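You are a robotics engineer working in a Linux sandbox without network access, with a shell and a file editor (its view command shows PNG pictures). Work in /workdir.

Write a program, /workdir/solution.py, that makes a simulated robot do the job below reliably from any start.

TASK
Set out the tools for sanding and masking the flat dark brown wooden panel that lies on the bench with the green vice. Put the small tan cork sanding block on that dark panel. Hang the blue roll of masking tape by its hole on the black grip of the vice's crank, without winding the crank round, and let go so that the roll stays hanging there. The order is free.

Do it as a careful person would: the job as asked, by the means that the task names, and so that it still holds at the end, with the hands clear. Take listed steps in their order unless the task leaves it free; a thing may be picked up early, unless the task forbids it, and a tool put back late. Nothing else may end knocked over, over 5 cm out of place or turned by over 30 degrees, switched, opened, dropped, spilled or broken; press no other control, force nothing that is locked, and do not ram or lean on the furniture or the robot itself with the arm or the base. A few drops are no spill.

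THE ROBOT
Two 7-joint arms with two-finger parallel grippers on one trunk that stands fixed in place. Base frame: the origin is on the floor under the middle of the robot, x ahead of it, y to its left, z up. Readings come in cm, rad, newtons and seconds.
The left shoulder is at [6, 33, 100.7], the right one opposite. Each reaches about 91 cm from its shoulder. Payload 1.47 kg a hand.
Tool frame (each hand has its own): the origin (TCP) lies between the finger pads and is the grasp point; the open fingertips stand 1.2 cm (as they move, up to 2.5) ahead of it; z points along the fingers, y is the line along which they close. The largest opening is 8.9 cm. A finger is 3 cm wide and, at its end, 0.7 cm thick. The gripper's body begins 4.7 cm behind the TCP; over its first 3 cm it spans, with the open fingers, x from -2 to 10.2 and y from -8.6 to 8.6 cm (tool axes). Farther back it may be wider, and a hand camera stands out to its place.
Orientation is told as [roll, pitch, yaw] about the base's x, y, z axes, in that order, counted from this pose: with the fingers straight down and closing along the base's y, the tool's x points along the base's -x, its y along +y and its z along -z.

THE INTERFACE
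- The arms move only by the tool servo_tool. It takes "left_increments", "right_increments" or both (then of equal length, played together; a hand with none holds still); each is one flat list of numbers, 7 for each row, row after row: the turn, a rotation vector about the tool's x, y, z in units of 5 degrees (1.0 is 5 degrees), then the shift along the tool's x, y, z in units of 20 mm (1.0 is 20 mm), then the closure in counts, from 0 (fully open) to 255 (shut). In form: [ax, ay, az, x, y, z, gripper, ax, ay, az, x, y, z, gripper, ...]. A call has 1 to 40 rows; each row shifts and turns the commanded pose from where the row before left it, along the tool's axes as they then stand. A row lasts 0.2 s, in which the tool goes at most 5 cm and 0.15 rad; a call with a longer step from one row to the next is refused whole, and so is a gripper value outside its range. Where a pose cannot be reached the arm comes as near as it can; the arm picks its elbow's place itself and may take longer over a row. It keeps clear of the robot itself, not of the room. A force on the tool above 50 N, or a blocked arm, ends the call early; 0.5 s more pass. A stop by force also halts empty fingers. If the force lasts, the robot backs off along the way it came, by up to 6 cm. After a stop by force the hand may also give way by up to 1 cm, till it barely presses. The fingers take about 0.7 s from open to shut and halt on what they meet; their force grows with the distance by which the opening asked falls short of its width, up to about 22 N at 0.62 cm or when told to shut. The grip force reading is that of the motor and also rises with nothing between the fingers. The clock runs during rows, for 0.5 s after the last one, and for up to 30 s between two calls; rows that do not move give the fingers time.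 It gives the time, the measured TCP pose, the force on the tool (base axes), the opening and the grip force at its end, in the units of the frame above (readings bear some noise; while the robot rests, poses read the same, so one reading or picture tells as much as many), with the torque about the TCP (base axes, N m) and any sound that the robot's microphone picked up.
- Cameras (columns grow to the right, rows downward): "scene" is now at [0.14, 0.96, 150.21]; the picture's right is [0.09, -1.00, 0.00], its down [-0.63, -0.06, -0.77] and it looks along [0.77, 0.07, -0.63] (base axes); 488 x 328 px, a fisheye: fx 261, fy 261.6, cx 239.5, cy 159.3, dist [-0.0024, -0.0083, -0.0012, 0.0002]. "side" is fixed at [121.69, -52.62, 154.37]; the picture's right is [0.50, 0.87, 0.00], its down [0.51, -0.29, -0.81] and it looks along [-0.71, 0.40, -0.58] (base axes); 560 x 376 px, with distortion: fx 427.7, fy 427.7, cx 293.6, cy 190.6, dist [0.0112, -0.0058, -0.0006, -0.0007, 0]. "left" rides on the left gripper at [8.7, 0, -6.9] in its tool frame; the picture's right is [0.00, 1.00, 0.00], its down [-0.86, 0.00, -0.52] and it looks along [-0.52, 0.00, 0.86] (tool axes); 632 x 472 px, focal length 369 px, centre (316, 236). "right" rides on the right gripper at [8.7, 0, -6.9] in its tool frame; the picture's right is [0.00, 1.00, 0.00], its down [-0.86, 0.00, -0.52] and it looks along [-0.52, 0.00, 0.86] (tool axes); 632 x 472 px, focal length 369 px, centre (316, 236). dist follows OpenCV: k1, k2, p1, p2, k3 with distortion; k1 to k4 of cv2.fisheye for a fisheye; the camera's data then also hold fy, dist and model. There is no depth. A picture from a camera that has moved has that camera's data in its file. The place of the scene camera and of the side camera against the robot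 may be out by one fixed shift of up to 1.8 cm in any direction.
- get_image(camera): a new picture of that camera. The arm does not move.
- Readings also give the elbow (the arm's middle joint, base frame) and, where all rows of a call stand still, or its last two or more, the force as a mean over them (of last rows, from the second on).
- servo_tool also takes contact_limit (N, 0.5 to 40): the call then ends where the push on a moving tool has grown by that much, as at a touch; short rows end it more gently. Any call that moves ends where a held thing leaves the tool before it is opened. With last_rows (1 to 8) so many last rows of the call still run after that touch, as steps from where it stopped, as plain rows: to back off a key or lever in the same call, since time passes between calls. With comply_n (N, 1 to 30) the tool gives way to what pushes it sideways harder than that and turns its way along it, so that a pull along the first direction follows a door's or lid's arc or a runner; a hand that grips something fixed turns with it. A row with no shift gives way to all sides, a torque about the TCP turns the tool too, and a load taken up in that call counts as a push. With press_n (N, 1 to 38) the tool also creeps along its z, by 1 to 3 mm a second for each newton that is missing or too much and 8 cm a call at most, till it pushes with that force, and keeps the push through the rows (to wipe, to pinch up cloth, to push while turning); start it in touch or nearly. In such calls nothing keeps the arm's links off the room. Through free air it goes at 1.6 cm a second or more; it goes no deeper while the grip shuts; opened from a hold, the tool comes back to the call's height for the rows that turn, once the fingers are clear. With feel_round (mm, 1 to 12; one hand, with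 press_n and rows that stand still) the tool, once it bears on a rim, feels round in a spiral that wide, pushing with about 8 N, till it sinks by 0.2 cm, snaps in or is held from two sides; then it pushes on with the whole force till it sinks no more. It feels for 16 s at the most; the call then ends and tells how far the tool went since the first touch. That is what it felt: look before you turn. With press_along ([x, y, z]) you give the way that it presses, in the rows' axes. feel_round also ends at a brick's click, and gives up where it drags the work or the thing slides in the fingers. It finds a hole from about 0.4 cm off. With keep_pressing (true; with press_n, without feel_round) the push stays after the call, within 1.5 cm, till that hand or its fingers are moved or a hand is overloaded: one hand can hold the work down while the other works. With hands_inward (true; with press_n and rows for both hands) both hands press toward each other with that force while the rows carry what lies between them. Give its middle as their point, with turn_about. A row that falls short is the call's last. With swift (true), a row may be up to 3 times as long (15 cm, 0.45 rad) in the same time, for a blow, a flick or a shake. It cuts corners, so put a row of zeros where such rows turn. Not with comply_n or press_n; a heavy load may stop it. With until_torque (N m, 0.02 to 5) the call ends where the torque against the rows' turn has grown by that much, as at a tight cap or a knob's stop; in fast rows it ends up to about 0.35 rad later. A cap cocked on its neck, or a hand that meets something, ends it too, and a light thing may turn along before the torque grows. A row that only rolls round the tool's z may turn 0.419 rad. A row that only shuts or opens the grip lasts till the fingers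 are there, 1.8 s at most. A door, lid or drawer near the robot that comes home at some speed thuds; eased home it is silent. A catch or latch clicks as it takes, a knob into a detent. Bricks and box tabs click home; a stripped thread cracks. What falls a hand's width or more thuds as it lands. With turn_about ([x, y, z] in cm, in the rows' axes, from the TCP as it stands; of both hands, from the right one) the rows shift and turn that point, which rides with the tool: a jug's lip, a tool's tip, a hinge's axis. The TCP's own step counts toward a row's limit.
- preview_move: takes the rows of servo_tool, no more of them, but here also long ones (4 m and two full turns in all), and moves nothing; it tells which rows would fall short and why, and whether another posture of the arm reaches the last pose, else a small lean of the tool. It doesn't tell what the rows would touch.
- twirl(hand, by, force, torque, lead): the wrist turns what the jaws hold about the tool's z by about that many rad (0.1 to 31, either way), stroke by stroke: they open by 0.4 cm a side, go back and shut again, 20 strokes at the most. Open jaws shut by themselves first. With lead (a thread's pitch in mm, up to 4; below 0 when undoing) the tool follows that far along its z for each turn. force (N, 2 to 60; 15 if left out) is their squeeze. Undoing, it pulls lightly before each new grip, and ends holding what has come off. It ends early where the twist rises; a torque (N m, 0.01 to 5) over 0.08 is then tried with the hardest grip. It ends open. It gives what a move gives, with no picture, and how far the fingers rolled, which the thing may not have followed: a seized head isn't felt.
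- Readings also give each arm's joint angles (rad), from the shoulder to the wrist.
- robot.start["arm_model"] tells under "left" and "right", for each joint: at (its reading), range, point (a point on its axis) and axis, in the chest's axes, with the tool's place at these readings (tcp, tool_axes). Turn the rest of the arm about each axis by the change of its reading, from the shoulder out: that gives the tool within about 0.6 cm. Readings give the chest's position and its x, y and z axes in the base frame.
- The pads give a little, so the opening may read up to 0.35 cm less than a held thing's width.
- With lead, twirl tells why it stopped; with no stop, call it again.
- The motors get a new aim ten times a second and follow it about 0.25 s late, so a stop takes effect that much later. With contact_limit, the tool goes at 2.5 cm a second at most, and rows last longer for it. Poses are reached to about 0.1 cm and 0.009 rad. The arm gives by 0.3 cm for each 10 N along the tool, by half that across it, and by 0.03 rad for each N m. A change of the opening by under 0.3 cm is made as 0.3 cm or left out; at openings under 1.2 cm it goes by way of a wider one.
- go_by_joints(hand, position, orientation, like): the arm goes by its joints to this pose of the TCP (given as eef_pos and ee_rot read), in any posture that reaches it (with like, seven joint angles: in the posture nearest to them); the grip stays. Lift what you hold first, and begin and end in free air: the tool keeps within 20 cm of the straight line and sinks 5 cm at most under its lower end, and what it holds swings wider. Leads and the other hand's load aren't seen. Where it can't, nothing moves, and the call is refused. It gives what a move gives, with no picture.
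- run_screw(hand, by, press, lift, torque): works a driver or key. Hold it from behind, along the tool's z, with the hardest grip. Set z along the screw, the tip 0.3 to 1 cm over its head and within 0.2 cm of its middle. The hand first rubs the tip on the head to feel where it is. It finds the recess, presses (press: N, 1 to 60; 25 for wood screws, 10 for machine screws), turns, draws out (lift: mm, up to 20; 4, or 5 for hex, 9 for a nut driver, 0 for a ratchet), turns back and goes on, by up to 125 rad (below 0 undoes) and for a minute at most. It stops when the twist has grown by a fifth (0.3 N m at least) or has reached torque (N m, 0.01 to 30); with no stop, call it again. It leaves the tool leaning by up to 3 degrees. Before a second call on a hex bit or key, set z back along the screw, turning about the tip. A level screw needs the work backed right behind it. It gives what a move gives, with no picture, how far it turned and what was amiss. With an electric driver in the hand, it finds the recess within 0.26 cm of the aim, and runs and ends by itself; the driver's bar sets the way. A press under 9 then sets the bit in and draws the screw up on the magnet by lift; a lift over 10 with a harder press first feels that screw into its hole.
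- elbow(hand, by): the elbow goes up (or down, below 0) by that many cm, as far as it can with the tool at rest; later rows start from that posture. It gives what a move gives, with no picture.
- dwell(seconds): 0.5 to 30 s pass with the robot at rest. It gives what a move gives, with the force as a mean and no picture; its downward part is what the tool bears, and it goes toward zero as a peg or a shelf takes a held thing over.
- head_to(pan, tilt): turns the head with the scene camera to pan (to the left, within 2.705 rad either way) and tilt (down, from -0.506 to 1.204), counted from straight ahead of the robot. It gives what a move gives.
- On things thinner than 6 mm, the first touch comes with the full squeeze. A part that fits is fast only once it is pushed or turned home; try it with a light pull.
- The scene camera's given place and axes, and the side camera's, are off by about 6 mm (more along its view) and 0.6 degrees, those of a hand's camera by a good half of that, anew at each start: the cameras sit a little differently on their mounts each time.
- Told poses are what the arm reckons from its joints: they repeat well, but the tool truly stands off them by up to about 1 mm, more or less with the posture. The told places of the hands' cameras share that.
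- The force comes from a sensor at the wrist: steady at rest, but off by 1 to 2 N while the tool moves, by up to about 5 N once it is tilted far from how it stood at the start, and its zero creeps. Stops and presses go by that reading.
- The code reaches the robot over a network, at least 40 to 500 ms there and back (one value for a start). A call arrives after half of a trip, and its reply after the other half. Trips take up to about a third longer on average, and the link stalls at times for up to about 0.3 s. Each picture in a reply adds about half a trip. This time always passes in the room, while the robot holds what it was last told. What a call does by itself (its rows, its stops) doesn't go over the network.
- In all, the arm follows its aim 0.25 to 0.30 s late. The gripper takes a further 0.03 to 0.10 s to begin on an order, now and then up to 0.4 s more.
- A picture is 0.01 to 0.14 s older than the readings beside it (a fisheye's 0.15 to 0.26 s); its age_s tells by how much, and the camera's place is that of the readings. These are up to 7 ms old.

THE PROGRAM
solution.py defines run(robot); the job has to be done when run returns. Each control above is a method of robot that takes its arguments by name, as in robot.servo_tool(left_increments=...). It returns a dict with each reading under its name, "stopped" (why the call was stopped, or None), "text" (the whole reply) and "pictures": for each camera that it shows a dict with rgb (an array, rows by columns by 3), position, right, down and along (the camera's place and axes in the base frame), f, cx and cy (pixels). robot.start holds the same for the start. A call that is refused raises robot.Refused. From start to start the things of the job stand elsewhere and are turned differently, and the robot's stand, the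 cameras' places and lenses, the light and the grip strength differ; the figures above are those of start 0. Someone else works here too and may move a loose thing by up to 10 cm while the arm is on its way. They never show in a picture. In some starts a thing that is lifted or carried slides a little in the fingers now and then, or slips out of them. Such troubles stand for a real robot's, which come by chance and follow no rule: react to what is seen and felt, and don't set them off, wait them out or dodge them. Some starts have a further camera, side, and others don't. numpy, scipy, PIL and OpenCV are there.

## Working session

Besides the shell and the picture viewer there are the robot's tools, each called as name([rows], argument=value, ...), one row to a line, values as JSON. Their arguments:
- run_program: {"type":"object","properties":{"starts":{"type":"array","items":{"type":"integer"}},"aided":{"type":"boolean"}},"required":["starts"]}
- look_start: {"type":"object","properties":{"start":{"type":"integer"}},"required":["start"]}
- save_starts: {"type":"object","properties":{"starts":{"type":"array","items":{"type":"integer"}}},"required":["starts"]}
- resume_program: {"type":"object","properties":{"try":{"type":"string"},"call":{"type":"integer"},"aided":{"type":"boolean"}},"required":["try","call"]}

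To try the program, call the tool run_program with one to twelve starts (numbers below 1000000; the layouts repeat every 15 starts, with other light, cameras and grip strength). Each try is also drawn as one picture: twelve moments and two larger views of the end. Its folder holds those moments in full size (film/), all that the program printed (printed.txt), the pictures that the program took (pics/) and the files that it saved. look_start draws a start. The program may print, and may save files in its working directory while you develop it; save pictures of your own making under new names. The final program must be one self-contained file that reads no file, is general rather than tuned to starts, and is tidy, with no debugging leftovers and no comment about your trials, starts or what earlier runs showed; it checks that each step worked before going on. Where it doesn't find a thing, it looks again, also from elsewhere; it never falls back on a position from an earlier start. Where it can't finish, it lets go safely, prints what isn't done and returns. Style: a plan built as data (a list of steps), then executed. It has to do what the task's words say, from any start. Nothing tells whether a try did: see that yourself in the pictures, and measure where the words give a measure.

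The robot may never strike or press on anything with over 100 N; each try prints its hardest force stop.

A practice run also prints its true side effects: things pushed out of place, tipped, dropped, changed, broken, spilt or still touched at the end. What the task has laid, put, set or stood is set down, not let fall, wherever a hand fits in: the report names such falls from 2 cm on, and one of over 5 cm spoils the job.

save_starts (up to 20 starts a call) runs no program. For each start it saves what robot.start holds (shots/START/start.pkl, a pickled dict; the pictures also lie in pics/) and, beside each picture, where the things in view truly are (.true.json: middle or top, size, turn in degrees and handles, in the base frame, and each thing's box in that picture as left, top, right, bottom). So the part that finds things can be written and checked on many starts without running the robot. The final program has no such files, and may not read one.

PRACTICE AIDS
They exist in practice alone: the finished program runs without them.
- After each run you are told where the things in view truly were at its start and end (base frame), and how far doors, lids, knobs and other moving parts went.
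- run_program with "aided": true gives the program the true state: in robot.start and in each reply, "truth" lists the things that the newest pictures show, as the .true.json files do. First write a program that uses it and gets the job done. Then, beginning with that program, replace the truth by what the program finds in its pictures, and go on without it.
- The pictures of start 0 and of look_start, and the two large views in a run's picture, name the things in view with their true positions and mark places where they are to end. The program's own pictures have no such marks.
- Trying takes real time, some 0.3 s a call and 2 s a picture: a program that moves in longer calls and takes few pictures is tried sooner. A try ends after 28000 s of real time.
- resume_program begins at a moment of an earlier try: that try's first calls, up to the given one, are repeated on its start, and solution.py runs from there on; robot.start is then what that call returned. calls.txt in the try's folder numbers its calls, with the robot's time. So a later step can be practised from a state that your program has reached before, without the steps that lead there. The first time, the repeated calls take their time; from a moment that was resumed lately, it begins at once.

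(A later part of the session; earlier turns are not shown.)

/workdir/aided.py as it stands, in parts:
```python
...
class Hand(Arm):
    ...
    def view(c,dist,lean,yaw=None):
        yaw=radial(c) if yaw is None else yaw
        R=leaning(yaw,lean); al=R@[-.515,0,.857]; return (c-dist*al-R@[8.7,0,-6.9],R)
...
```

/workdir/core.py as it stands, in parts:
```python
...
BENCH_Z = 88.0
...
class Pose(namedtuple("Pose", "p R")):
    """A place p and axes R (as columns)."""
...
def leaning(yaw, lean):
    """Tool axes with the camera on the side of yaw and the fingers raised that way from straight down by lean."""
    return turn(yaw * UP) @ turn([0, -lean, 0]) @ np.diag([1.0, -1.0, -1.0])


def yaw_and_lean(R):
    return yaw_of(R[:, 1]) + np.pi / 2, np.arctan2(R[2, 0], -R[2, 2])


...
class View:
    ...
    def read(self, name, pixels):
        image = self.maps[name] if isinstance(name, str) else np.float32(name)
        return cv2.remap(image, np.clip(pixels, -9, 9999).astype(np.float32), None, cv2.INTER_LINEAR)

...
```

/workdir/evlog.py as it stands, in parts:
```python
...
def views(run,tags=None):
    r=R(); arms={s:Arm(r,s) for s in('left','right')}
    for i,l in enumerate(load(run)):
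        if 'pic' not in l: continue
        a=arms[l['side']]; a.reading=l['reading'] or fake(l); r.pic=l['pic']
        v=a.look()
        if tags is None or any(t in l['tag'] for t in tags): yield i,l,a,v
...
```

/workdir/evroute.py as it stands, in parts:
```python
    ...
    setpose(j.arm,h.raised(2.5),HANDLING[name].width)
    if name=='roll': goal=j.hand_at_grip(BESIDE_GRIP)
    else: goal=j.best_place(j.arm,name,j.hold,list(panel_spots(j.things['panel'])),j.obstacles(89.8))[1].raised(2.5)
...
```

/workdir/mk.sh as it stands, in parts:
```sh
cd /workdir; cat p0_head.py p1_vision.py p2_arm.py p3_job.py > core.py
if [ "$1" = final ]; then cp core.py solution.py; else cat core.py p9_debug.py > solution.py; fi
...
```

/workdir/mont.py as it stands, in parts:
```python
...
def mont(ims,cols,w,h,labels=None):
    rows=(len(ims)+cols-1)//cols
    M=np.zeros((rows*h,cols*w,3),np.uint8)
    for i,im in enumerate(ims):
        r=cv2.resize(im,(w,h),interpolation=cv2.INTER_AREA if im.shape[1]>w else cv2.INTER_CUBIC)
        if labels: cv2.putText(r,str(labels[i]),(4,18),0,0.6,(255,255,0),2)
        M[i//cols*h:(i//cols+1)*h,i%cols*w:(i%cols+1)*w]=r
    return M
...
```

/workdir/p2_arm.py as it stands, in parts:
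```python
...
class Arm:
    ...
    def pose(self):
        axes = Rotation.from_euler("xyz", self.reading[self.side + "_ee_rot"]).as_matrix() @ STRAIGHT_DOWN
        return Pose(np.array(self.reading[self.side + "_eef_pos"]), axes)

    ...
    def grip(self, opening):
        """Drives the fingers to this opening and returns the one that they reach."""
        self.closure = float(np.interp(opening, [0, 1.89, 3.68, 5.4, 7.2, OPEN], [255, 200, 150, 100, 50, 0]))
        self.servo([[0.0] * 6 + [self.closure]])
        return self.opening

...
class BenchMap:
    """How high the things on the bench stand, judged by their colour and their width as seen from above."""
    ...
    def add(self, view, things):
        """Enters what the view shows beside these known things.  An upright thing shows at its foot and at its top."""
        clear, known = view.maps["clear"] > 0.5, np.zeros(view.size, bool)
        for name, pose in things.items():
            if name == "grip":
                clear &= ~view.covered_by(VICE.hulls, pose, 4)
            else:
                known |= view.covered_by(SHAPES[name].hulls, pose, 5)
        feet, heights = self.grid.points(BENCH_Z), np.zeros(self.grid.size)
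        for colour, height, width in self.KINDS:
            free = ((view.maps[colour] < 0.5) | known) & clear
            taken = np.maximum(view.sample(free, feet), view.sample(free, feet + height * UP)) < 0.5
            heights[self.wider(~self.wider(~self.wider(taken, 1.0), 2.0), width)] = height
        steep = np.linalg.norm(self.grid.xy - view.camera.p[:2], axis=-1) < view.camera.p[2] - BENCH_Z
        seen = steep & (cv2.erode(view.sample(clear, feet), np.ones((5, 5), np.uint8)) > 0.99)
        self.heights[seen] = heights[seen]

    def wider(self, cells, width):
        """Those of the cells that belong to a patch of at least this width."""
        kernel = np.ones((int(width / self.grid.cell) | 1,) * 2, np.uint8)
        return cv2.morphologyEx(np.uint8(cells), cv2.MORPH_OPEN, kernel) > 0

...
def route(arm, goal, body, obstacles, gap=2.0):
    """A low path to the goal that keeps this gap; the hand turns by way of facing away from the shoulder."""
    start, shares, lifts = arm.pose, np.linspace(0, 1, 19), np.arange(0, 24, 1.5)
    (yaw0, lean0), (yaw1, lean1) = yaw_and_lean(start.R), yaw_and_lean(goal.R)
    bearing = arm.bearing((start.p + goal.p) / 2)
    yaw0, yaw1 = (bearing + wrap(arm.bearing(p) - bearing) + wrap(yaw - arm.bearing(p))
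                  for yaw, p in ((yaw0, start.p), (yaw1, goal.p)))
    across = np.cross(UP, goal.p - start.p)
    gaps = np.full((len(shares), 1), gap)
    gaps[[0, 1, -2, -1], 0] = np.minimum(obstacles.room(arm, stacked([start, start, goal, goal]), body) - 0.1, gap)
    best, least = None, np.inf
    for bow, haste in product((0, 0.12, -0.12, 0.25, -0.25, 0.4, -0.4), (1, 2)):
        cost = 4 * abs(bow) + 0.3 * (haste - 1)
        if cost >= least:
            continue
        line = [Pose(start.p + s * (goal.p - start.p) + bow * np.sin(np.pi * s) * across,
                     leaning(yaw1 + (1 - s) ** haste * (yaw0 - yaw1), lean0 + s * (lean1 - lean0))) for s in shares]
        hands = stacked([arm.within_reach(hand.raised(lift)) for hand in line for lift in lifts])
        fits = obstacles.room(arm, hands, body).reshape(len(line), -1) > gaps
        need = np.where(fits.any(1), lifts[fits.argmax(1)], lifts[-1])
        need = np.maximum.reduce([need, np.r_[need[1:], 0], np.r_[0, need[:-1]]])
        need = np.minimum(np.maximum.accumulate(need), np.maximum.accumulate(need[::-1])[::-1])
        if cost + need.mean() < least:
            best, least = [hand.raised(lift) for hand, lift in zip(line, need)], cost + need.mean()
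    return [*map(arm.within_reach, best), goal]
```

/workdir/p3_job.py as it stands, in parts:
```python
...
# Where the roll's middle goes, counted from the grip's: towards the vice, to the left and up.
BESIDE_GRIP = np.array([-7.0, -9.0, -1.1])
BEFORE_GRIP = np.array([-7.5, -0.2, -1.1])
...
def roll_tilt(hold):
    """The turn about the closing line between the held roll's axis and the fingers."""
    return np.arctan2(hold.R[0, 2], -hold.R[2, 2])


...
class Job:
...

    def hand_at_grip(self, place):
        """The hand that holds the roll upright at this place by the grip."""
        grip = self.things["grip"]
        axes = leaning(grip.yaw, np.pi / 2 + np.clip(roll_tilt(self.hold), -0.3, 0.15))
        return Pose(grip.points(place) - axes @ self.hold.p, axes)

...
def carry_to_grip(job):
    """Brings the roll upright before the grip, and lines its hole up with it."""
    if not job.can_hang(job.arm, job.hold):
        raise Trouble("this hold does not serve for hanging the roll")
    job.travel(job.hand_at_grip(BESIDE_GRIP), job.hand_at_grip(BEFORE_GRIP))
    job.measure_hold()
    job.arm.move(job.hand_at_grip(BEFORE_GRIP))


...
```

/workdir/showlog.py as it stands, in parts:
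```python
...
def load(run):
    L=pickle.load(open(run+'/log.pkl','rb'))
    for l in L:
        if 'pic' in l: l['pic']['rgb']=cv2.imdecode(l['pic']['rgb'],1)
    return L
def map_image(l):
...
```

View /workdir/v/a.png

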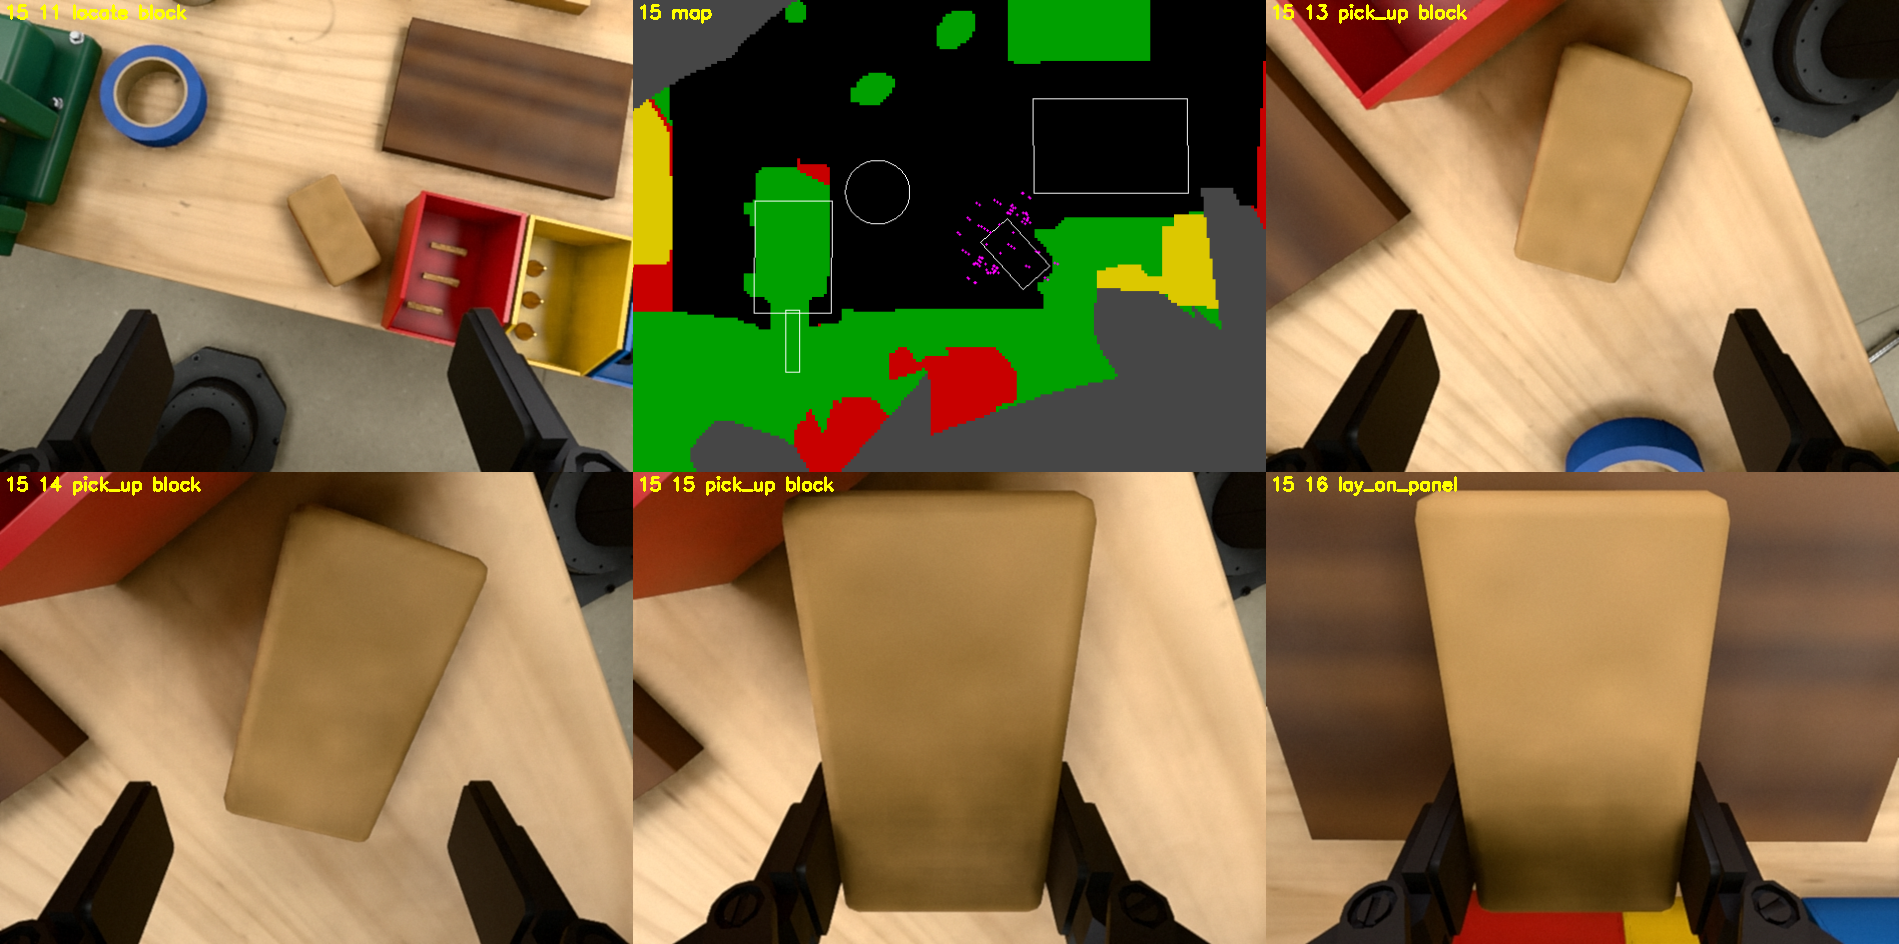

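```bash
cd /workdir && python - <<'E'
s=open('p2_arm.py').read()
s=s.replace('''        for colour, height, width in self.KINDS:
            free = ((view.maps[colour] < 0.5) | known) & clear
''','''        something = (np.maximum.reduce([view.maps[colour] for colour, _, _ in self.KINDS]) > 0.5) & ~known
        hollow = np.ones((int(7 * view.focal / (view.camera.p[2] - BENCH_Z)) | 1,) * 2, np.uint8)
        for colour, height, width in self.KINDS:
            filled = cv2.morphologyEx(np.uint8((view.maps[colour] > 0.5) & something & clear), cv2.MORPH_CLOSE, hollow)
            free = ~((filled > 0) & something) & clear
''')
s=s.replace('''    for bow, haste in product((0, 0.12, -0.12, 0.25, -0.25, 0.4, -0.4), (1, 2)):
        cost = 4 * abs(bow) + 0.3 * (haste - 1)
''','''    for bow, early, late in product((0, 0.12, -0.12, 0.25, -0.25, 0.4, -0.4), (1, 2), (1, 2.5)):
        cost = 4 * abs(bow) + 0.3 * (early > 1) + 0.3 * (late > 1)
''')
s=s.replace('''                     leaning(yaw1 + (1 - s) ** haste * (yaw0 - yaw1), lean0 + s * (lean1 - lean0))) for s in shares]
''','''                     leaning(yaw1 + (1 - s) ** early * (yaw0 - yaw1), lean0 + s ** late * (lean1 - lean0)))
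                for s in shares]
''')
open('p2_arm.py','w').write(s)
s=open('p3_job.py').read()
s=s.replace('''    def hand_at_grip(self, place):
        """The hand that holds the roll upright at this place by the grip."""
''','''    def hand_at_grip(self, place, dip=0.0):
        """The hand that holds the roll at this place by the grip: upright, or with the fingers dipped."""
''').replace("np.pi / 2 + np.clip(roll_tilt(self.hold), -0.3, 0.15))","np.pi / 2 - dip + np.clip(roll_tilt(self.hold), -0.3, 0.15))")
s=s.replace("job.hand_at_grip(BESIDE_GRIP)","job.hand_at_grip(BESIDE_GRIP, 0.4)").replace("BESIDE_GRIP = np.array([-7.0, -9.0, -1.1])","BESIDE_GRIP = np.array([-6.5, -8.0, -1.1])")
open('p3_job.py','w').write(s)
E
sed -i 's/j.hand_at_grip(BESIDE_GRIP)/j.hand_at_grip(BESIDE_GRIP,0.4)/' evroute.py
sh mk.sh; time python evroute.py runs/0{09,10,11}_* | grep -v block
cat > evmap.py <<'E'
import sys,numpy as np,cv2,core
from core import *
from evlog import views,R
from showlog import load,map_image
from mont import mont
ims=[];tags=[]
for run in sys.argv[1:]:
    L=load(run); m=BenchMap(); k=next(i for i,l in enumerate(L) if l['tag']=='map'); 
    T={n:Pose(*v) for n,v in L[k]['things'].items()}
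    for i,l,a,v in views(run):
        if i>k: break
        if abs(yaw_and_lean(a.pose.R)[1]-0.875)>0.03 and a.pose.p[2]>116: m.add(v,T if 'locate' in l['tag'] else {n:p for n,p in T.items() if n!='grip'})
    e=dict(L[k]); e['heights']=np.where(m.wider(m.heights>7.6,4.0),m.heights,np.minimum(m.heights,7.6)); ims.append(map_image(e)); tags.append(run[5:])
cv2.imwrite('v/a.png',mont(ims,4,475,355,tags)[...,::-1])
E
python evmap.py runs/010_* runs/011_*
```

```text
1135 core.py
009_start0 roll [-0.7  0. ] top 111.8 len 56 [ 91.8  92.4  99.1 110.3 111.  111.8 109.5 107.4  97.8  98.9]
009_start1 roll [0.3 0. ] top 98.9 len 31 [91.8 92.5 93.2 93.9 94.7 95.5 96.3 97.2 98.  98.9]
009_start10 roll [-1.  0.] top 111.4 len 58 [ 91.8  92.4 102.1 110.3 111.  110.3 109.5 104.4  97.8  98.9]
009_start10 roll [4.7 0. ] top 109.4 len 60 [ 91.8  92.5  93.2 104.4 105.2 109.  108.3 107.7 104.  101.9]
009_start3 roll [-0.3  0. ] top 98.9 len 35 [91.8 92.4 96.1 96.8 97.5 96.8 96.  96.9 97.8 98.9]
009_start3 roll [0.3 0. ] top 98.9 len 27 [94.8 96.9 97.6 96.8 97.5 96.8 96.  96.9 97.8 98.9]
009_start4 roll [-0.3  0. ] top 98.9 len 35 [91.8 92.4 96.1 96.8 97.5 96.8 96.  96.9 97.8 98.9]
009_start5 roll [1. 0.] top 98.9 len 31 [91.8 95.5 96.2 96.9 96.2 95.5 96.3 97.2 98.  98.9]
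010_start11 roll [0.7 0. ] top 98.9 len 34 [91.8 96.9 97.6 96.8 97.5 96.8 96.  96.9 97.8 98.9]
010_start12 roll [0.5 0. ] top 98.9 len 27 [94.8 97.  97.7 96.9 97.7 95.5 96.3 97.2 98.  98.9]
010_start13 roll [0.2 0. ] top 98.9 len 32 [91.8 95.4 96.1 96.8 97.5 96.8 96.  96.9 97.8 98.9]
010_start13 roll [0.5 0. ] top 98.9 len 28 [94.8 97.  97.7 98.4 97.7 95.5 96.3 97.2 98.  98.9]
010_start14 roll [-0.5  0. ] top 98.9 len 34 [91.8 96.9 97.6 96.8 97.5 96.8 96.  96.9 97.8 98.9]
010_start6 roll [0.9 0. ] top 98.9 len 31 [91.8 95.4 96.1 96.8 97.5 96.8 96.  96.9 97.8 98.9]
010_start7 roll [0.3 0. ] top 98.9 len 28 [94.8 97.  96.2 95.4 96.2 95.5 96.3 97.2 98.  98.9]
010_start7 roll [0.2 0. ] top 98.9 len 33 [96.2 97.  97.7 98.4 97.7 95.5 96.3 97.2 98.  98.9]
010_start8 roll [1. 0.] top 98.9 len 31 [94.8 96.9 97.6 96.8 97.5 96.8 96.  96.9 97.8 98.9]
010_start9 roll [-0.3  0. ] top 98.9 len 34 [91.8 92.5 93.2 93.9 94.7 95.5 96.3 97.2 98.  98.9]
011_start15 roll [-0.9  0. ] top 111.8 len 56 [ 91.8  92.4 100.6 110.3 111.  111.8 109.5 107.4  97.8  98.9]
011_start16 roll [0.3 0. ] top 98.9 len 35 [91.8 96.9 97.6 96.8 97.5 96.8 96.  96.9 97.8 98.9]
011_start19 roll [-0.3  0. ] top 100.8 len 40 [ 91.8  92.4  93.1  93.8  94.5  95.3  99.   99.9 100.8  98.9]
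011_start19 roll [-0.3  0. ] top 99.3 len 34 [91.8 92.4 93.1 93.8 94.5 95.3 97.5 98.4 99.3 98.9]
011_start19 roll [-0.5  0. ] top 98.9 len 33 [91.8 92.4 93.1 95.3 96.  96.8 96.  96.9 97.8 98.9]
011_start22 roll [0.3 0. ] top 98.9 len 26 [91.8 92.5 93.2 93.9 94.7 95.5 96.3 97.2 98.  98.9]
011_start23 roll [0.9 0. ] top 98.9 len 31 [91.8 95.4 96.1 96.8 96.  96.8 96.  96.9 97.8 98.9]
011_start25 roll [0.3 0. ] top 98.9 len 38 [91.8 92.5 93.2 93.9 94.7 95.5 96.3 97.2 98.  98.9]
011_start28 roll [0.2 0. ] top 98.9 len 32 [91.8 92.5 93.2 93.9 97.7 98.5 96.3 97.2 98.  98.9]
011_start29 roll [-0.5  0. ] top 98.9 len 34 [91.8 96.9 97.6 96.8 97.5 96.8 96.  96.9 97.8 98.9]
real	0m29.521s
user	0m28.838s
sys	0m0.703s
```

View /workdir/v/a.png

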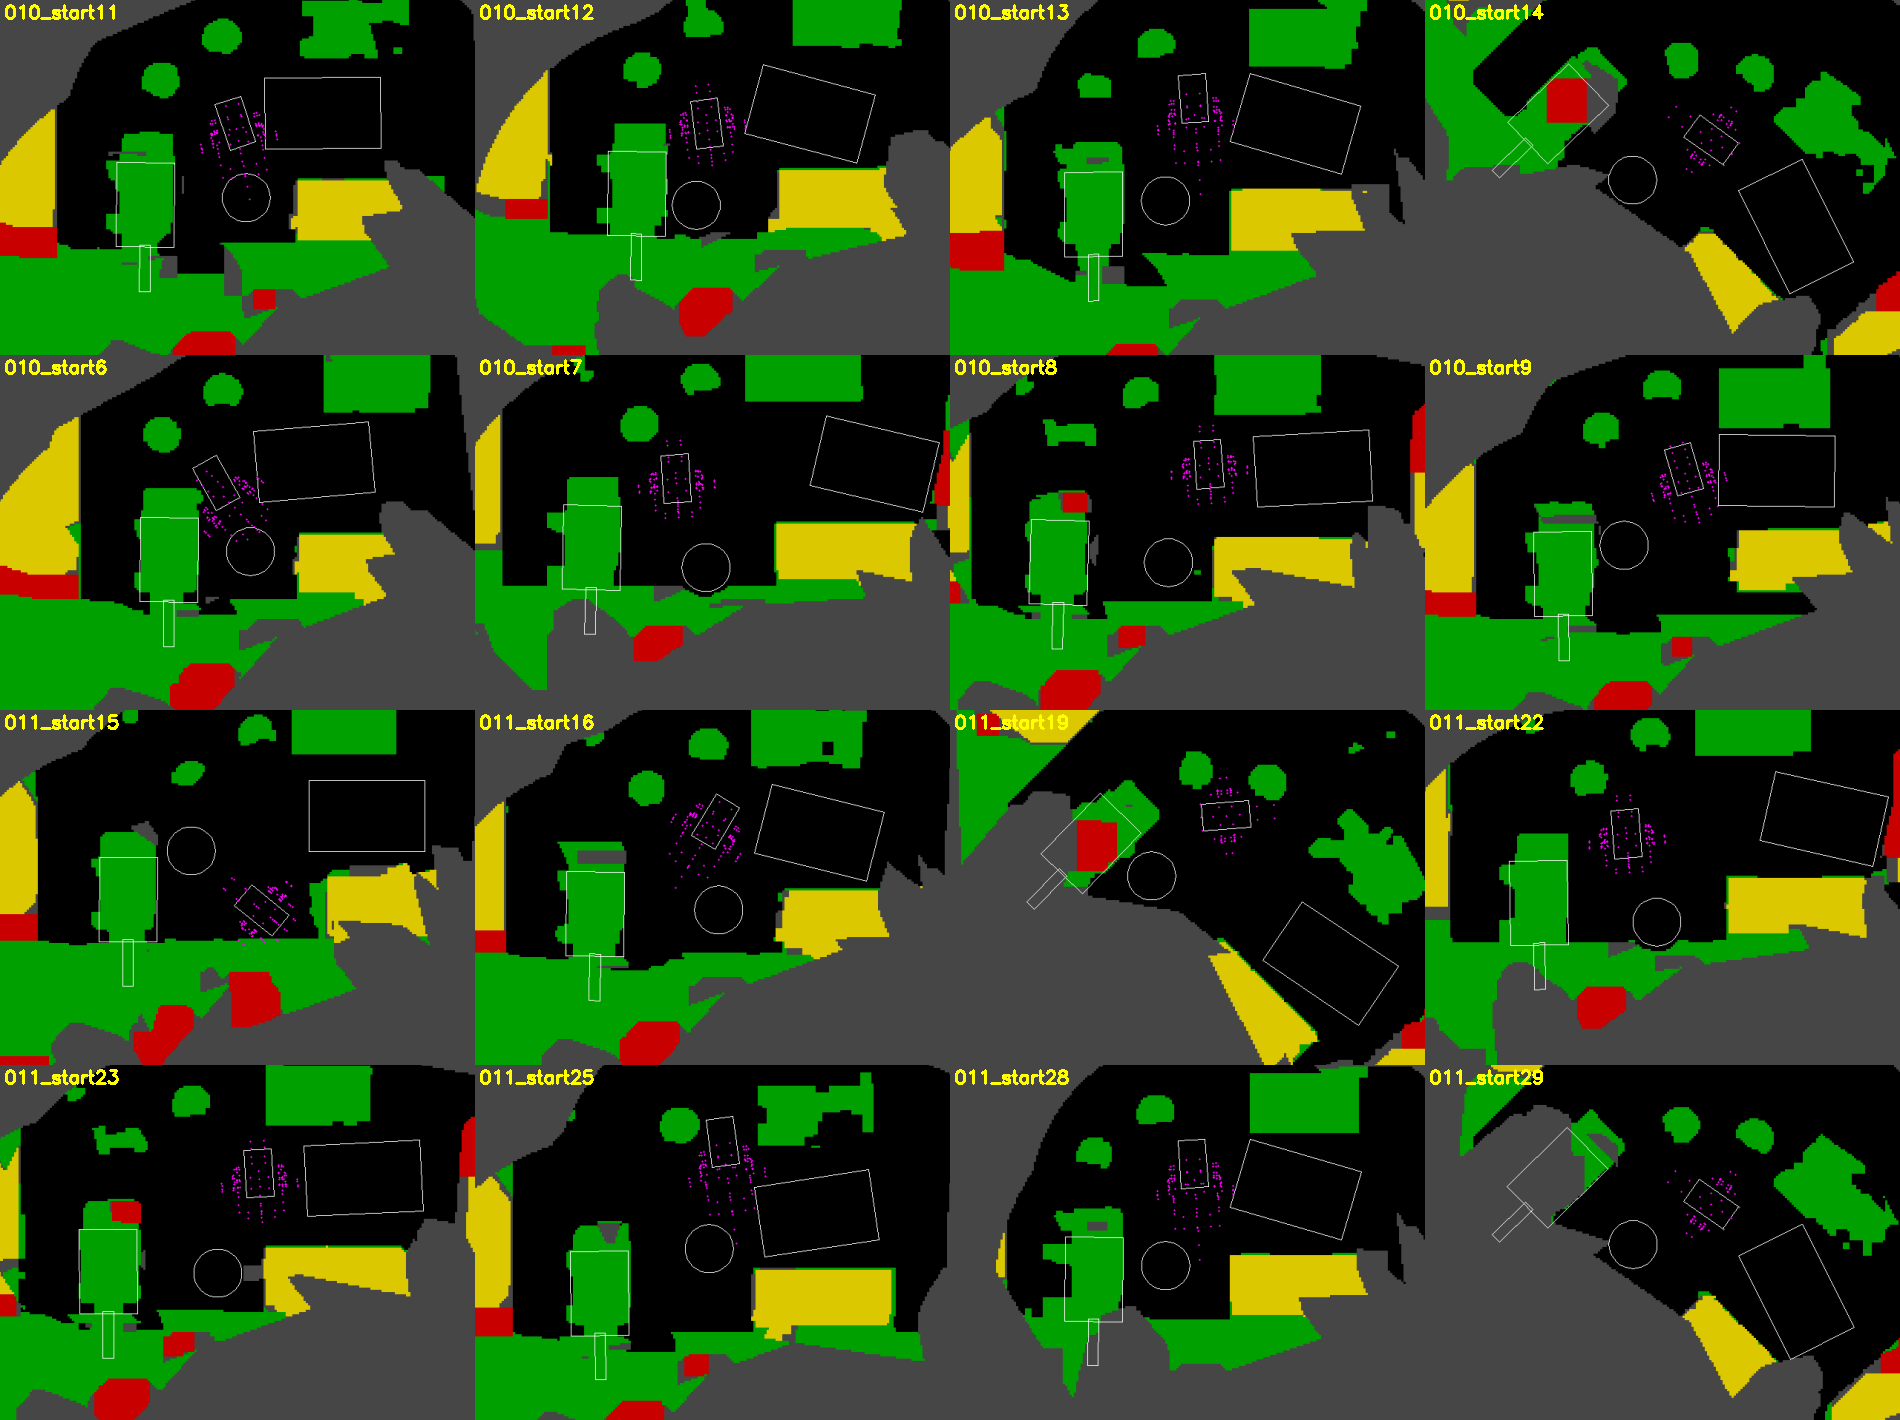

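```bash
cd /workdir && ls && cat mk.sh && wc -l p*.py solution.py && ls runs | tail -30
```

```text
aided.py
cal.py
col.py
core.py
dbg.py
ev.py
ev2.py
evlog.py
evlog2.py
evmap.py
evq.py
evroute.py
g.py
kin.py
lay.py
mk.sh
mont.py
o.sh
p0_head.py
p1_vision.py
p2_arm.py
p3_job.py
p9_debug.py
pics
reach.py
runs
shots
showlog.py
solution.py
start0
summ.py
v
cd /workdir; cat p0_head.py p1_vision.py p2_arm.py p3_job.py > core.py
if [ "$1" = final ]; then cp core.py solution.py; else cat core.py p9_debug.py > solution.py; fi
python -c "import solution" && wc -l core.py
   159 p0_head.py
   244 p1_vision.py
   240 p2_arm.py
   492 p3_job.py
    53 p9_debug.py
  1188 solution.py
  2376 total
006_start12
006_start2
006_start4
006_start5
007_start4
007_start5
007_start8
008_start2
009_start0
009_start1
009_start10
009_start3
009_start4
009_start5
010_start11
010_start12
010_start13
010_start14
010_start6
010_start7
010_start8
010_start9
011_start15
011_start16
011_start19
011_start22
011_start23
011_start25
011_start28
011_start29
```

```bash
cd /workdir && cat p0_head.py p1_vision.py
```

```text
"""Put the cork sanding block on the dark panel and hang the roll of masking tape on the grip of the vice's crank.

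Lengths are in cm and angles in rad, in the robot's base frame.  The job is the list PLAN at the end of this file.
"""
from collections import namedtuple
from contextlib import suppress
from itertools import product

import cv2
import numpy as np
from scipy.spatial.transform import Rotation

# The workshop's things.  The vice is measured from the middle of its crank's grip.
BENCH_Z = 88.0
BLOCK_SIZE = np.array([11.0, 6.2, 3.4])
PANEL_SIZE = np.array([26.0, 16.0, 1.8])
ROLL_RADIUS, ROLL_CORE, ROLL_HOLE, ROLL_WIDTH = 5.4, 4.0, 3.75, 2.5
GRIP_RADIUS, GRIP_LENGTH, GRIP_HEIGHT = 1.1, 7.0, 12.0
VICE_MIDDLE, VICE_SIZE = np.array([16.0, 0.0, -5.5]), np.array([19.0, 13.0, 13.0])
BENCH_EDGE = 7.0

# The robot's arms and hands.
REACH, FOLDED, WRIST_BACK, WRIST_OFFSET = 64.0, 18.0, 24.7, 7.6
OPEN = 8.88
CAMERA_PLACE = np.array([8.7, 0.0, -6.9])
CAMERA_ALONG = np.array([-0.515, 0.0, 0.857])
STRAIGHT_DOWN = np.diag([-1.0, 1.0, -1.0])
UP = np.array([0.0, 0.0, 1.0])


class Trouble(Exception):
    """A step did not work."""


class FellShort(Trouble):
    """An arm did not get to its aim."""


class Missing(Trouble):
    """A thing shows nowhere within reach."""


# ---------------------------------------------------------------- geometry

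class Pose(namedtuple("Pose", "p R")):
    """A place p and axes R (as columns)."""

    def points(self, local):
        return np.asarray(local) @ self.R.T + self.p

    def local(self, points):
        return (np.asarray(points) - self.p) @ self.R

    def times(self, other):
        return Pose(self.points(other.p), self.R @ other.R)

    def inverse(self):
        return Pose(-self.p @ self.R, self.R.T)

    def raised(self, by):
        return Pose(self.p + by * UP, self.R)

    def towards(self, other, share):
        return Pose(self.p + share * (other.p - self.p), self.R @ turn(share * turn_of(self.R.T @ other.R)))

    def gap(self, other):
        """The distance and the angle to another pose."""
        return np.linalg.norm(other.p - self.p), np.linalg.norm(turn_of(self.R.T @ other.R))

    @property
    def yaw(self):
        """The way that x heads when y is level and z is up."""
        return yaw_of(self.R[:, 1]) - np.pi / 2


def turn(vector):
    return cv2.Rodrigues(np.asarray(vector, float))[0]


def turn_of(R):
    return Rotation.from_matrix(R).as_rotvec()


def heading(yaw):
    return np.array([np.cos(yaw), np.sin(yaw), 0.0])


def yaw_of(v):
    return np.arctan2(v[1], v[0])


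def wrap(angle, period=2 * np.pi):
    return (angle + period / 2) % period - period / 2


def at_height(p, z):
    return np.array([p[0], p[1], z])


def level(p, yaw):
    return Pose(np.asarray(p, float), turn(yaw * UP))


def leaning(yaw, lean):
    """Tool axes with the camera on the side of yaw and the fingers raised that way from straight down by lean."""
    return turn(yaw * UP) @ turn([0, -lean, 0]) @ np.diag([1.0, -1.0, -1.0])


def yaw_and_lean(R):
    return yaw_of(R[:, 1]) + np.pi / 2, np.arctan2(R[2, 0], -R[2, 2])


def ramp(value, zero, one):
    return np.clip((value - zero) / (one - zero), 0, 1)


def corners(size):
    return np.array(list(product(*[(-s / 2, s / 2) for s in size])))


def circle(radius, z, count=40):
    a = np.linspace(0, 2 * np.pi, count, endpoint=False)
    return np.column_stack([radius * np.cos(a), radius * np.sin(a), np.full(count, z)])


def cylinder(radius, length):
    return np.vstack([circle(radius, -length / 2), circle(radius, length / 2)])


def fingertip(opening):
    """How far the fingertips stand ahead of the TCP."""
    return np.interp(opening, [2.0, 4.0, 6.1, 7.5, OPEN], [2.5, 2.4, 2.05, 1.7, 1.2])


def finger_parts(opening):
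    """The fingers' tips, pads and knuckles as convex sets of points in the tool frame."""
    pad, tip = opening / 2, fingertip(opening)
    knuckle = np.interp(opening, [2.0, OPEN], [5.9, 8.5])
    profiles = [(1.5, [(pad, tip), (pad + 0.65, tip), (pad, tip - 1.0), (pad + 0.65, tip - 1.0)]),
                (1.5, [(pad, tip - 1.0), (pad + 1.1, tip - 1.0), (pad, tip - 4.3), (pad + 1.3, tip - 4.3)]),
                (1.4, [(pad, tip - 4.3), (pad + 1.5, tip - 4.6), (min(pad, 2.0), -4.7), (pad + 1.5, -4.7)]),
                (0.7, [(pad + 1.3, tip - 4.3), (knuckle, tip - 6.7), (knuckle, tip - 7.9), (5.0, -8.0)])]
    return [np.array([(x, side * y, z) for x in (-half, half) for y, z in profile])
            for side in (-1, 1) for half, profile in profiles]


def balls(points, radius=0.0):
    points = np.reshape(points, (-1, 3))
    return np.column_stack([points, np.full(len(points), radius)])


def hand_balls(*openings):
    """The fingers at these openings, the gripper's body, the camera and the wrist as balls in the tool frame."""
    return np.vstack([
        balls(np.unique(np.vstack([part for opening in openings for part in finger_parts(opening)]), axis=0)),
        balls(list(product((-3, 3), (-5, 0, 5), (-5, -9.5, -14))), 0.4),
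        balls(list(product([-5.6], (-3, 0, 3), (-8, -11.7))), 0.4),
        balls(list(product((7, 10.8), (-1.5, 1.5), (-6, -10))), 0.4),
        balls([(0, 0, -18), (0, 0, -22.5), (0, 0, -27)], 4.8)])


# ---------------------------------------------------------------- seeing

Shape = namedtuple("Shape", "colour hulls hole", defaults=[None])
SHAPES = {
    "block": Shape("block", [np.vstack([corners(BLOCK_SIZE - [0.8, 0.7, 0]), corners(BLOCK_SIZE - [0.2, 0.1, 0.8])])]),
    "panel": Shape("walnut", [corners(PANEL_SIZE)]),
    "roll": Shape("blue", [cylinder(ROLL_RADIUS, ROLL_WIDTH)], circle(ROLL_CORE, ROLL_WIDTH / 2)),
    "grip": Shape("black", [cylinder(GRIP_RADIUS, GRIP_LENGTH)[:, [2, 0, 1]]]),
}
VICE = Shape("green", [corners(VICE_SIZE) + VICE_MIDDLE, corners([GRIP_LENGTH + 3.5, 2.4, 2.4]) + [1.75, 0, 0]])
OPEN_FINGERS = Shape("dark", [corners([3, 0.65, 4]) + [0, side * (OPEN + 0.65) / 2, fingertip(OPEN) - 2]
                              for side in (-1, 1)])

Fit = namedtuple("Fit", "pose support seen")


class Grid:
    """Square cells on a level plane; rows run along x and columns along y."""

    def __init__(self, middle, half, cell):
        self.cell, self.origin = cell, np.asarray(middle[:2], float) - half
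        steps = np.arange(int(2 * half / cell) + 1) * cell
        self.xy = np.stack(np.meshgrid(steps, steps, indexing="ij"), -1) + self.origin
        self.size = self.xy.shape[:2]

    def points(self, z):
        return np.dstack([self.xy, np.full(self.size, z)])

    def index(self, points):
        return (np.asarray(points)[..., :2] - self.origin) / self.cell


def convex_mask(size, outlines, grow=0):
    mask = np.zeros(size, np.uint8)
    for outline in outlines:
        cv2.fillConvexPoly(mask, cv2.convexHull(np.clip(outline, -5e3, 5e3).round().astype(np.int32)), 1)
    return cv2.dilate(mask, np.ones((2 * grow + 1,) * 2, np.uint8)) > 0


class View:
    """A hand camera's picture, with maps (0 to 1) of where it is clear and where it shows each material."""

    def __init__(self, picture, bench_tone=None):
        self.camera = Pose(np.array(picture["position"], float),
                           np.column_stack([picture["right"], picture["down"], picture["along"]]))
        self.focal, self.centre = picture["f"], np.array([picture["cx"], picture["cy"]])
        self.size = picture["rgb"].shape[:2]
        self.maps = {"clear": np.ones(self.size, np.float32)}
        log = np.log(cv2.GaussianBlur(picture["rgb"].astype(np.float32), (0, 0), 1.0) + 4)
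        tone = np.dstack([log[..., 1], log[..., 0] - log[..., 1], log[..., 1] - log[..., 2]])
        self.bench_tone = self.measure_bench(tone) if bench_tone is None else bench_tone
        self.add_materials(tone)

    @staticmethod
    def measure_bench(tone):
        """The bench top's brightness and two colour ratios: the picture's commonest light warm tone."""
        tones = tone[::4, ::4].reshape(-1, 3)
        warm = tones[(tones[:, 1] > 0.05) & (tones[:, 1] < 0.45) & (tones[:, 2] > 0.08) & (tones[:, 2] < 0.6)]
        if len(warm) < 0.1 * len(tones):
            raise Trouble("the bench is not in view")
        return np.median(warm[warm[:, 0] > np.percentile(warm[:, 0], 95) - 0.25], axis=0).astype(np.float32)

    def add_materials(self, tone):
        """Red and yellow are counted from the colour that the bench has in a shadow of the same depth."""
        light, red, yellow = np.moveaxis(tone - self.bench_tone, -1, 0)
        blue = ramp(-red - yellow, 0.55, 0.85) * ramp(-yellow, 0.35, 0.55)
        green = ramp(-red, 0.3, 0.5) * ramp(yellow, -0.25, -0.12)
        neutral = ramp(np.abs(red + 0.15), 0.3, 0.2) * ramp(np.abs(yellow + 0.2), 0.5, 0.35)
        shade = np.clip(-light, 0, 1.3)
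        red, yellow = red - 0.12 * shade, yellow - 0.38 * shade ** 2
        block = ramp(yellow + np.clip(red - 0.1, 0, 1), 0.05, 0.15) * ramp(light, -0.08, -0.2) * ramp(red, -0.12, -0.06)
        bright = np.maximum.reduce([blue, ramp(red, 0.35, 0.55), ramp(yellow, 0.5, 0.7)])
        self.maps.update(
            blue=blue, green=green, block=block, bright=bright, dark=ramp(light, -0.6, -1.2),
            cork=block * ramp(yellow, 0.5, 0.35) * ramp(red, 0.25, 0.15) * ramp(light, -1.2, -0.95),
            walnut=(ramp(light, -0.4, -0.65) * ramp(yellow - red, 0.0, -0.15)
                    * ramp(red, -0.2, -0.1) * ramp(red, 0.5, 0.35)),
            black=ramp(light, -0.65, -0.95) * np.maximum(neutral, ramp(light, -2.2, -2.6) * (1 - green)),
            other=1 - ramp(np.abs(yellow), 0.1 + 0.1 * shade, 0.06 + 0.1 * shade) * ramp(np.abs(red), 0.09, 0.05))

    def project(self, points):
        local = self.camera.local(points)
        return self.centre + self.focal * local[..., :2] / np.maximum(local[..., 2:], 1e-3)

    def covered_by(self, hulls, pose, grow):
        """The pixels behind these convex sets of points."""
        return convex_mask(self.size, [self.project(pose.points(hull)) for hull in hulls], grow)

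    def read(self, name, pixels):
        image = self.maps[name] if isinstance(name, str) else np.float32(name)
        return cv2.remap(image, np.clip(pixels, -9, 9999).astype(np.float32), None, cv2.INTER_LINEAR)

    def sample(self, name, points):
        """A map's values where these points (rows by columns by 3) are seen; 0 outside the picture."""
        return self.read(name, self.project(points))

    def outline(self, shape, pose):
        """Points (in the shape's frame) on the border of its colour, and the outward direction in the picture."""
        loops = [(hull[cv2.convexHull(np.float32(self.project(pose.points(hull))), returnPoints=False)[:, 0]], 1)
                 for hull in shape.hulls]
        if shape.hole is not None:
            loops.append((shape.hole * [1, 1, np.sign(pose.local(self.camera.p)[2])], -1))
        points, normals = [], []
        for loop, outward in loops:
            loop = np.vstack([loop, loop[:1]])
            way = np.r_[0, np.cumsum(np.linalg.norm(np.diff(loop, axis=0), axis=1))]
            here, ahead = (np.column_stack([np.interp((np.arange(72) + lead) * way[-1] / 72, way, c) for c in loop.T])
                           for lead in (0.5, 0.6))
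            pixels = self.project(pose.points(here))
            normal = (self.project(pose.points(ahead)) - pixels)[:, ::-1] * [1, -1]
            normal /= np.linalg.norm(normal, axis=1, keepdims=True) + 1e-9
            points.append(here)
            normals.append(normal * outward * np.sign(np.sum(normal * (pixels - pixels.mean(0)))))
        return np.vstack(points), np.vstack(normals)

    def edges(self, shape, pose, span):
        """For each outline point: its normal, how far out the nearest border is, how sharp, and whether in sight."""
        points, normals = self.outline(shape, pose)
        scale = self.focal / np.linalg.norm(pose.p - self.camera.p)
        reach, width = int(span * scale) + 2, int(np.clip(0.3 * scale, 2, 6))
        steps = np.arange(-reach - width, reach + width) + 0.5
        pixels = self.project(pose.points(points))[:, None] + steps[:, None] * normals[:, None]
        colour, clear = (np.cumsum(np.pad(self.read(name, pixels), ((0, 0), (1, 0))), 1) / width
                         for name in (shape.colour, "clear"))
        clear = clear[:, 2 * width:] - clear[:, :-2 * width] > 1.98
        drop = (2 * colour[:, width:-width] - colour[:, :-2 * width] - colour[:, 2 * width:]) * clear
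        offsets = np.arange(-reach, reach + 1)
        best = np.argmax(drop * (1 - 0.3 * np.abs(offsets) / reach), 1)
        return points, normals / scale, offsets[best] / scale, drop[np.arange(len(best)), best], clear[:, reach]


def fit_outline(view, shape, guess, slack, spans=(1.5, 1.0, 0.6, 0.4, 0.3)):
    """Lays the shape's outline on the borders in the view, looking for them within ever smaller spans.

    slack tells how far the guess may be out: three shifts along and three turns about the shape's own axes.
    """
    slack, change = np.asarray(slack, float), np.zeros(6)

    def posed(by):
        return guess.times(Pose(by[:3] * slack[:3], turn(by[3:] * slack[3:])))

    def across(by):
        return np.sum(view.project(posed(by).points(points)) * normals, 1)

    for span in spans:
        points, normals, offset, sharpness, in_sight = view.edges(shape, posed(change), span)
        target = across(change) + offset
        for _ in range(3):
            now = across(change)
            slope = np.column_stack([across(change + 1e-3 * e) - now for e in np.eye(6)]) / 1e-3
            weight = ramp(sharpness, 0.2, 0.6) / (1 + ((target - now) / (0.4 * span)) ** 2) / 0.3 ** 2
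            change = change + np.linalg.solve(slope.T @ (slope * weight[:, None]) + np.eye(6),
                                              slope.T @ (weight * (target - now)) - change)
    agrees = in_sight & (sharpness > 0.3) & (np.abs(target - across(change)) < 0.3)
    return Fit(posed(change), agrees.sum() / max(in_sight.sum(), 1), in_sight.mean())


def best_matches(view, grid, z, pattern, half, yaws, count=3):
    """Searches the level plane z for a pattern: a list of (map, region, weight) for places x, y in its own frame."""
    spots = grid.points(z)
    clear = view.sample("clear", spots)
    local = Grid([0, 0], np.ceil(half / grid.cell) * grid.cell + 1e-6, grid.cell).xy
    layers, scores = {}, []
    for yaw in yaws:
        score = 0
        for name, region, weight in pattern(local @ heading(yaw)[:2], local @ heading(yaw + np.pi / 2)[:2]):
            if name not in layers:
                layers[name] = view.sample(name, spots) * clear + 0.3 * (1 - clear)
            score = score + cv2.filter2D(layers[name], -1, np.float32(region * weight / region.sum()))
        scores.append(score)
    top, which = np.max(scores, 0), np.argmax(scores, 0)
    matches = []
    for _ in range(count):
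        cell = np.unravel_index(np.argmax(top), top.shape)
        matches.append((top[cell], level(spots[cell], yaws[which[cell]])))
        top[np.linalg.norm(grid.xy - grid.xy[cell], axis=-1) < 4] = -1
    return matches


def slab_pattern(name, size):
    def pattern(x, y):
        out = np.maximum(np.abs(x) - size[0] / 2, np.abs(y) - size[1] / 2)
        border = (out > 0.4) & (out < 2.0)
        return [(name, out < -0.2, 1.0), (name, border, -1.0), ("black", border, -0.3)]
    return pattern


def roll_pattern(x, y):
    r = np.hypot(x, y)
    return [("blue", (r > ROLL_CORE + 0.2) & (r < ROLL_RADIUS - 0.2), 1.0),
            ("blue", r < ROLL_HOLE - 0.5, -0.6), ("blue", (r > ROLL_RADIUS + 1) & (r < ROLL_RADIUS + 2.5), -0.6)]


def crank_pattern(x, y):
    """The black grip with the green jaws behind it."""
    def box(first, last, half_width):
        return (x > first) & (x < last) & (np.abs(y) < half_width)

    grip = box(-GRIP_LENGTH / 2, GRIP_LENGTH / 2, GRIP_RADIUS)
    return [("black", grip, 0.5), ("black", box(-5.5, 2.5, 3) & ~grip, -0.4),
            ("green", box(7.5, 10, 5), 0.3), ("green", box(18.5, 21, 4), 0.2), ("green", box(-8, 0, 8) & ~grip, -0.3)]


Lying = namedtuple("Lying", "pattern half height yaws merit")
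LYING = {
    "panel": Lying(slab_pattern("walnut", PANEL_SIZE), 18, PANEL_SIZE[2], np.arange(30) * np.pi / 30, 1.55),
    "block": Lying(slab_pattern("cork", BLOCK_SIZE), 9, BLOCK_SIZE[2], np.arange(18) * np.pi / 18, 1.25),
    "roll": Lying(roll_pattern, 8, ROLL_WIDTH, [0.0], 1.2),
}


def find_lying(view, name, near, within, floor=BENCH_Z):
    """The pose of a thing that lies flat at the height floor, or None."""
    pattern, half, height, yaws, merit = LYING[name]
    grid = Grid(near, within + half, 0.4 if within < 30 else 0.6)
    best = None
    for score, top in best_matches(view, grid, floor + height, pattern, half, yaws):
        if score > 0.35:
            fit = fit_outline(view, SHAPES[name], top.raised(-height / 2), [2, 2, 0, 0, 0, 0.2 * (len(yaws) > 1)])
            if fit.seen > 0.45 and fit.support > 0.55 and score + fit.support > merit:
                best, merit = fit.pose, score + fit.support
    return best


def find_vice(view):
    """Roughly where the grip is, judging by the largest green thing in view, or None."""
    grid = Grid(view.camera.p, 60, 1.0)
    green = cv2.GaussianBlur(view.sample("green", grid.points(BENCH_Z + GRIP_HEIGHT / 2)), (0, 0), 5)
    cell = np.unravel_index(np.argmax(green), green.shape)
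    if green[cell] < 0.3:
        return None
    yaw = yaw_of(grid.xy[cell])
    return level(at_height(grid.xy[cell], BENCH_Z + GRIP_HEIGHT) - VICE_MIDDLE[0] * heading(yaw), yaw)


def find_grip(view, rough):
    """The pose of the crank's grip, with x towards the vice, or None."""
    yaws = rough.yaw + np.radians(np.arange(-60, 61, 4))
    fits = [fit_outline(view, SHAPES["grip"], pose, [1, 1, 0, 0, 0, 0.1], (0.8, 0.6, 0.4, 0.3))
            for score, pose in best_matches(view, Grid(rough.p, 40, 0.4), rough.p[2], crank_pattern, 22, yaws)
            if score > 0.45]
    return next((fit.pose for fit in fits if fit.seen > 0.6 and fit.support > 0.5), None)
```

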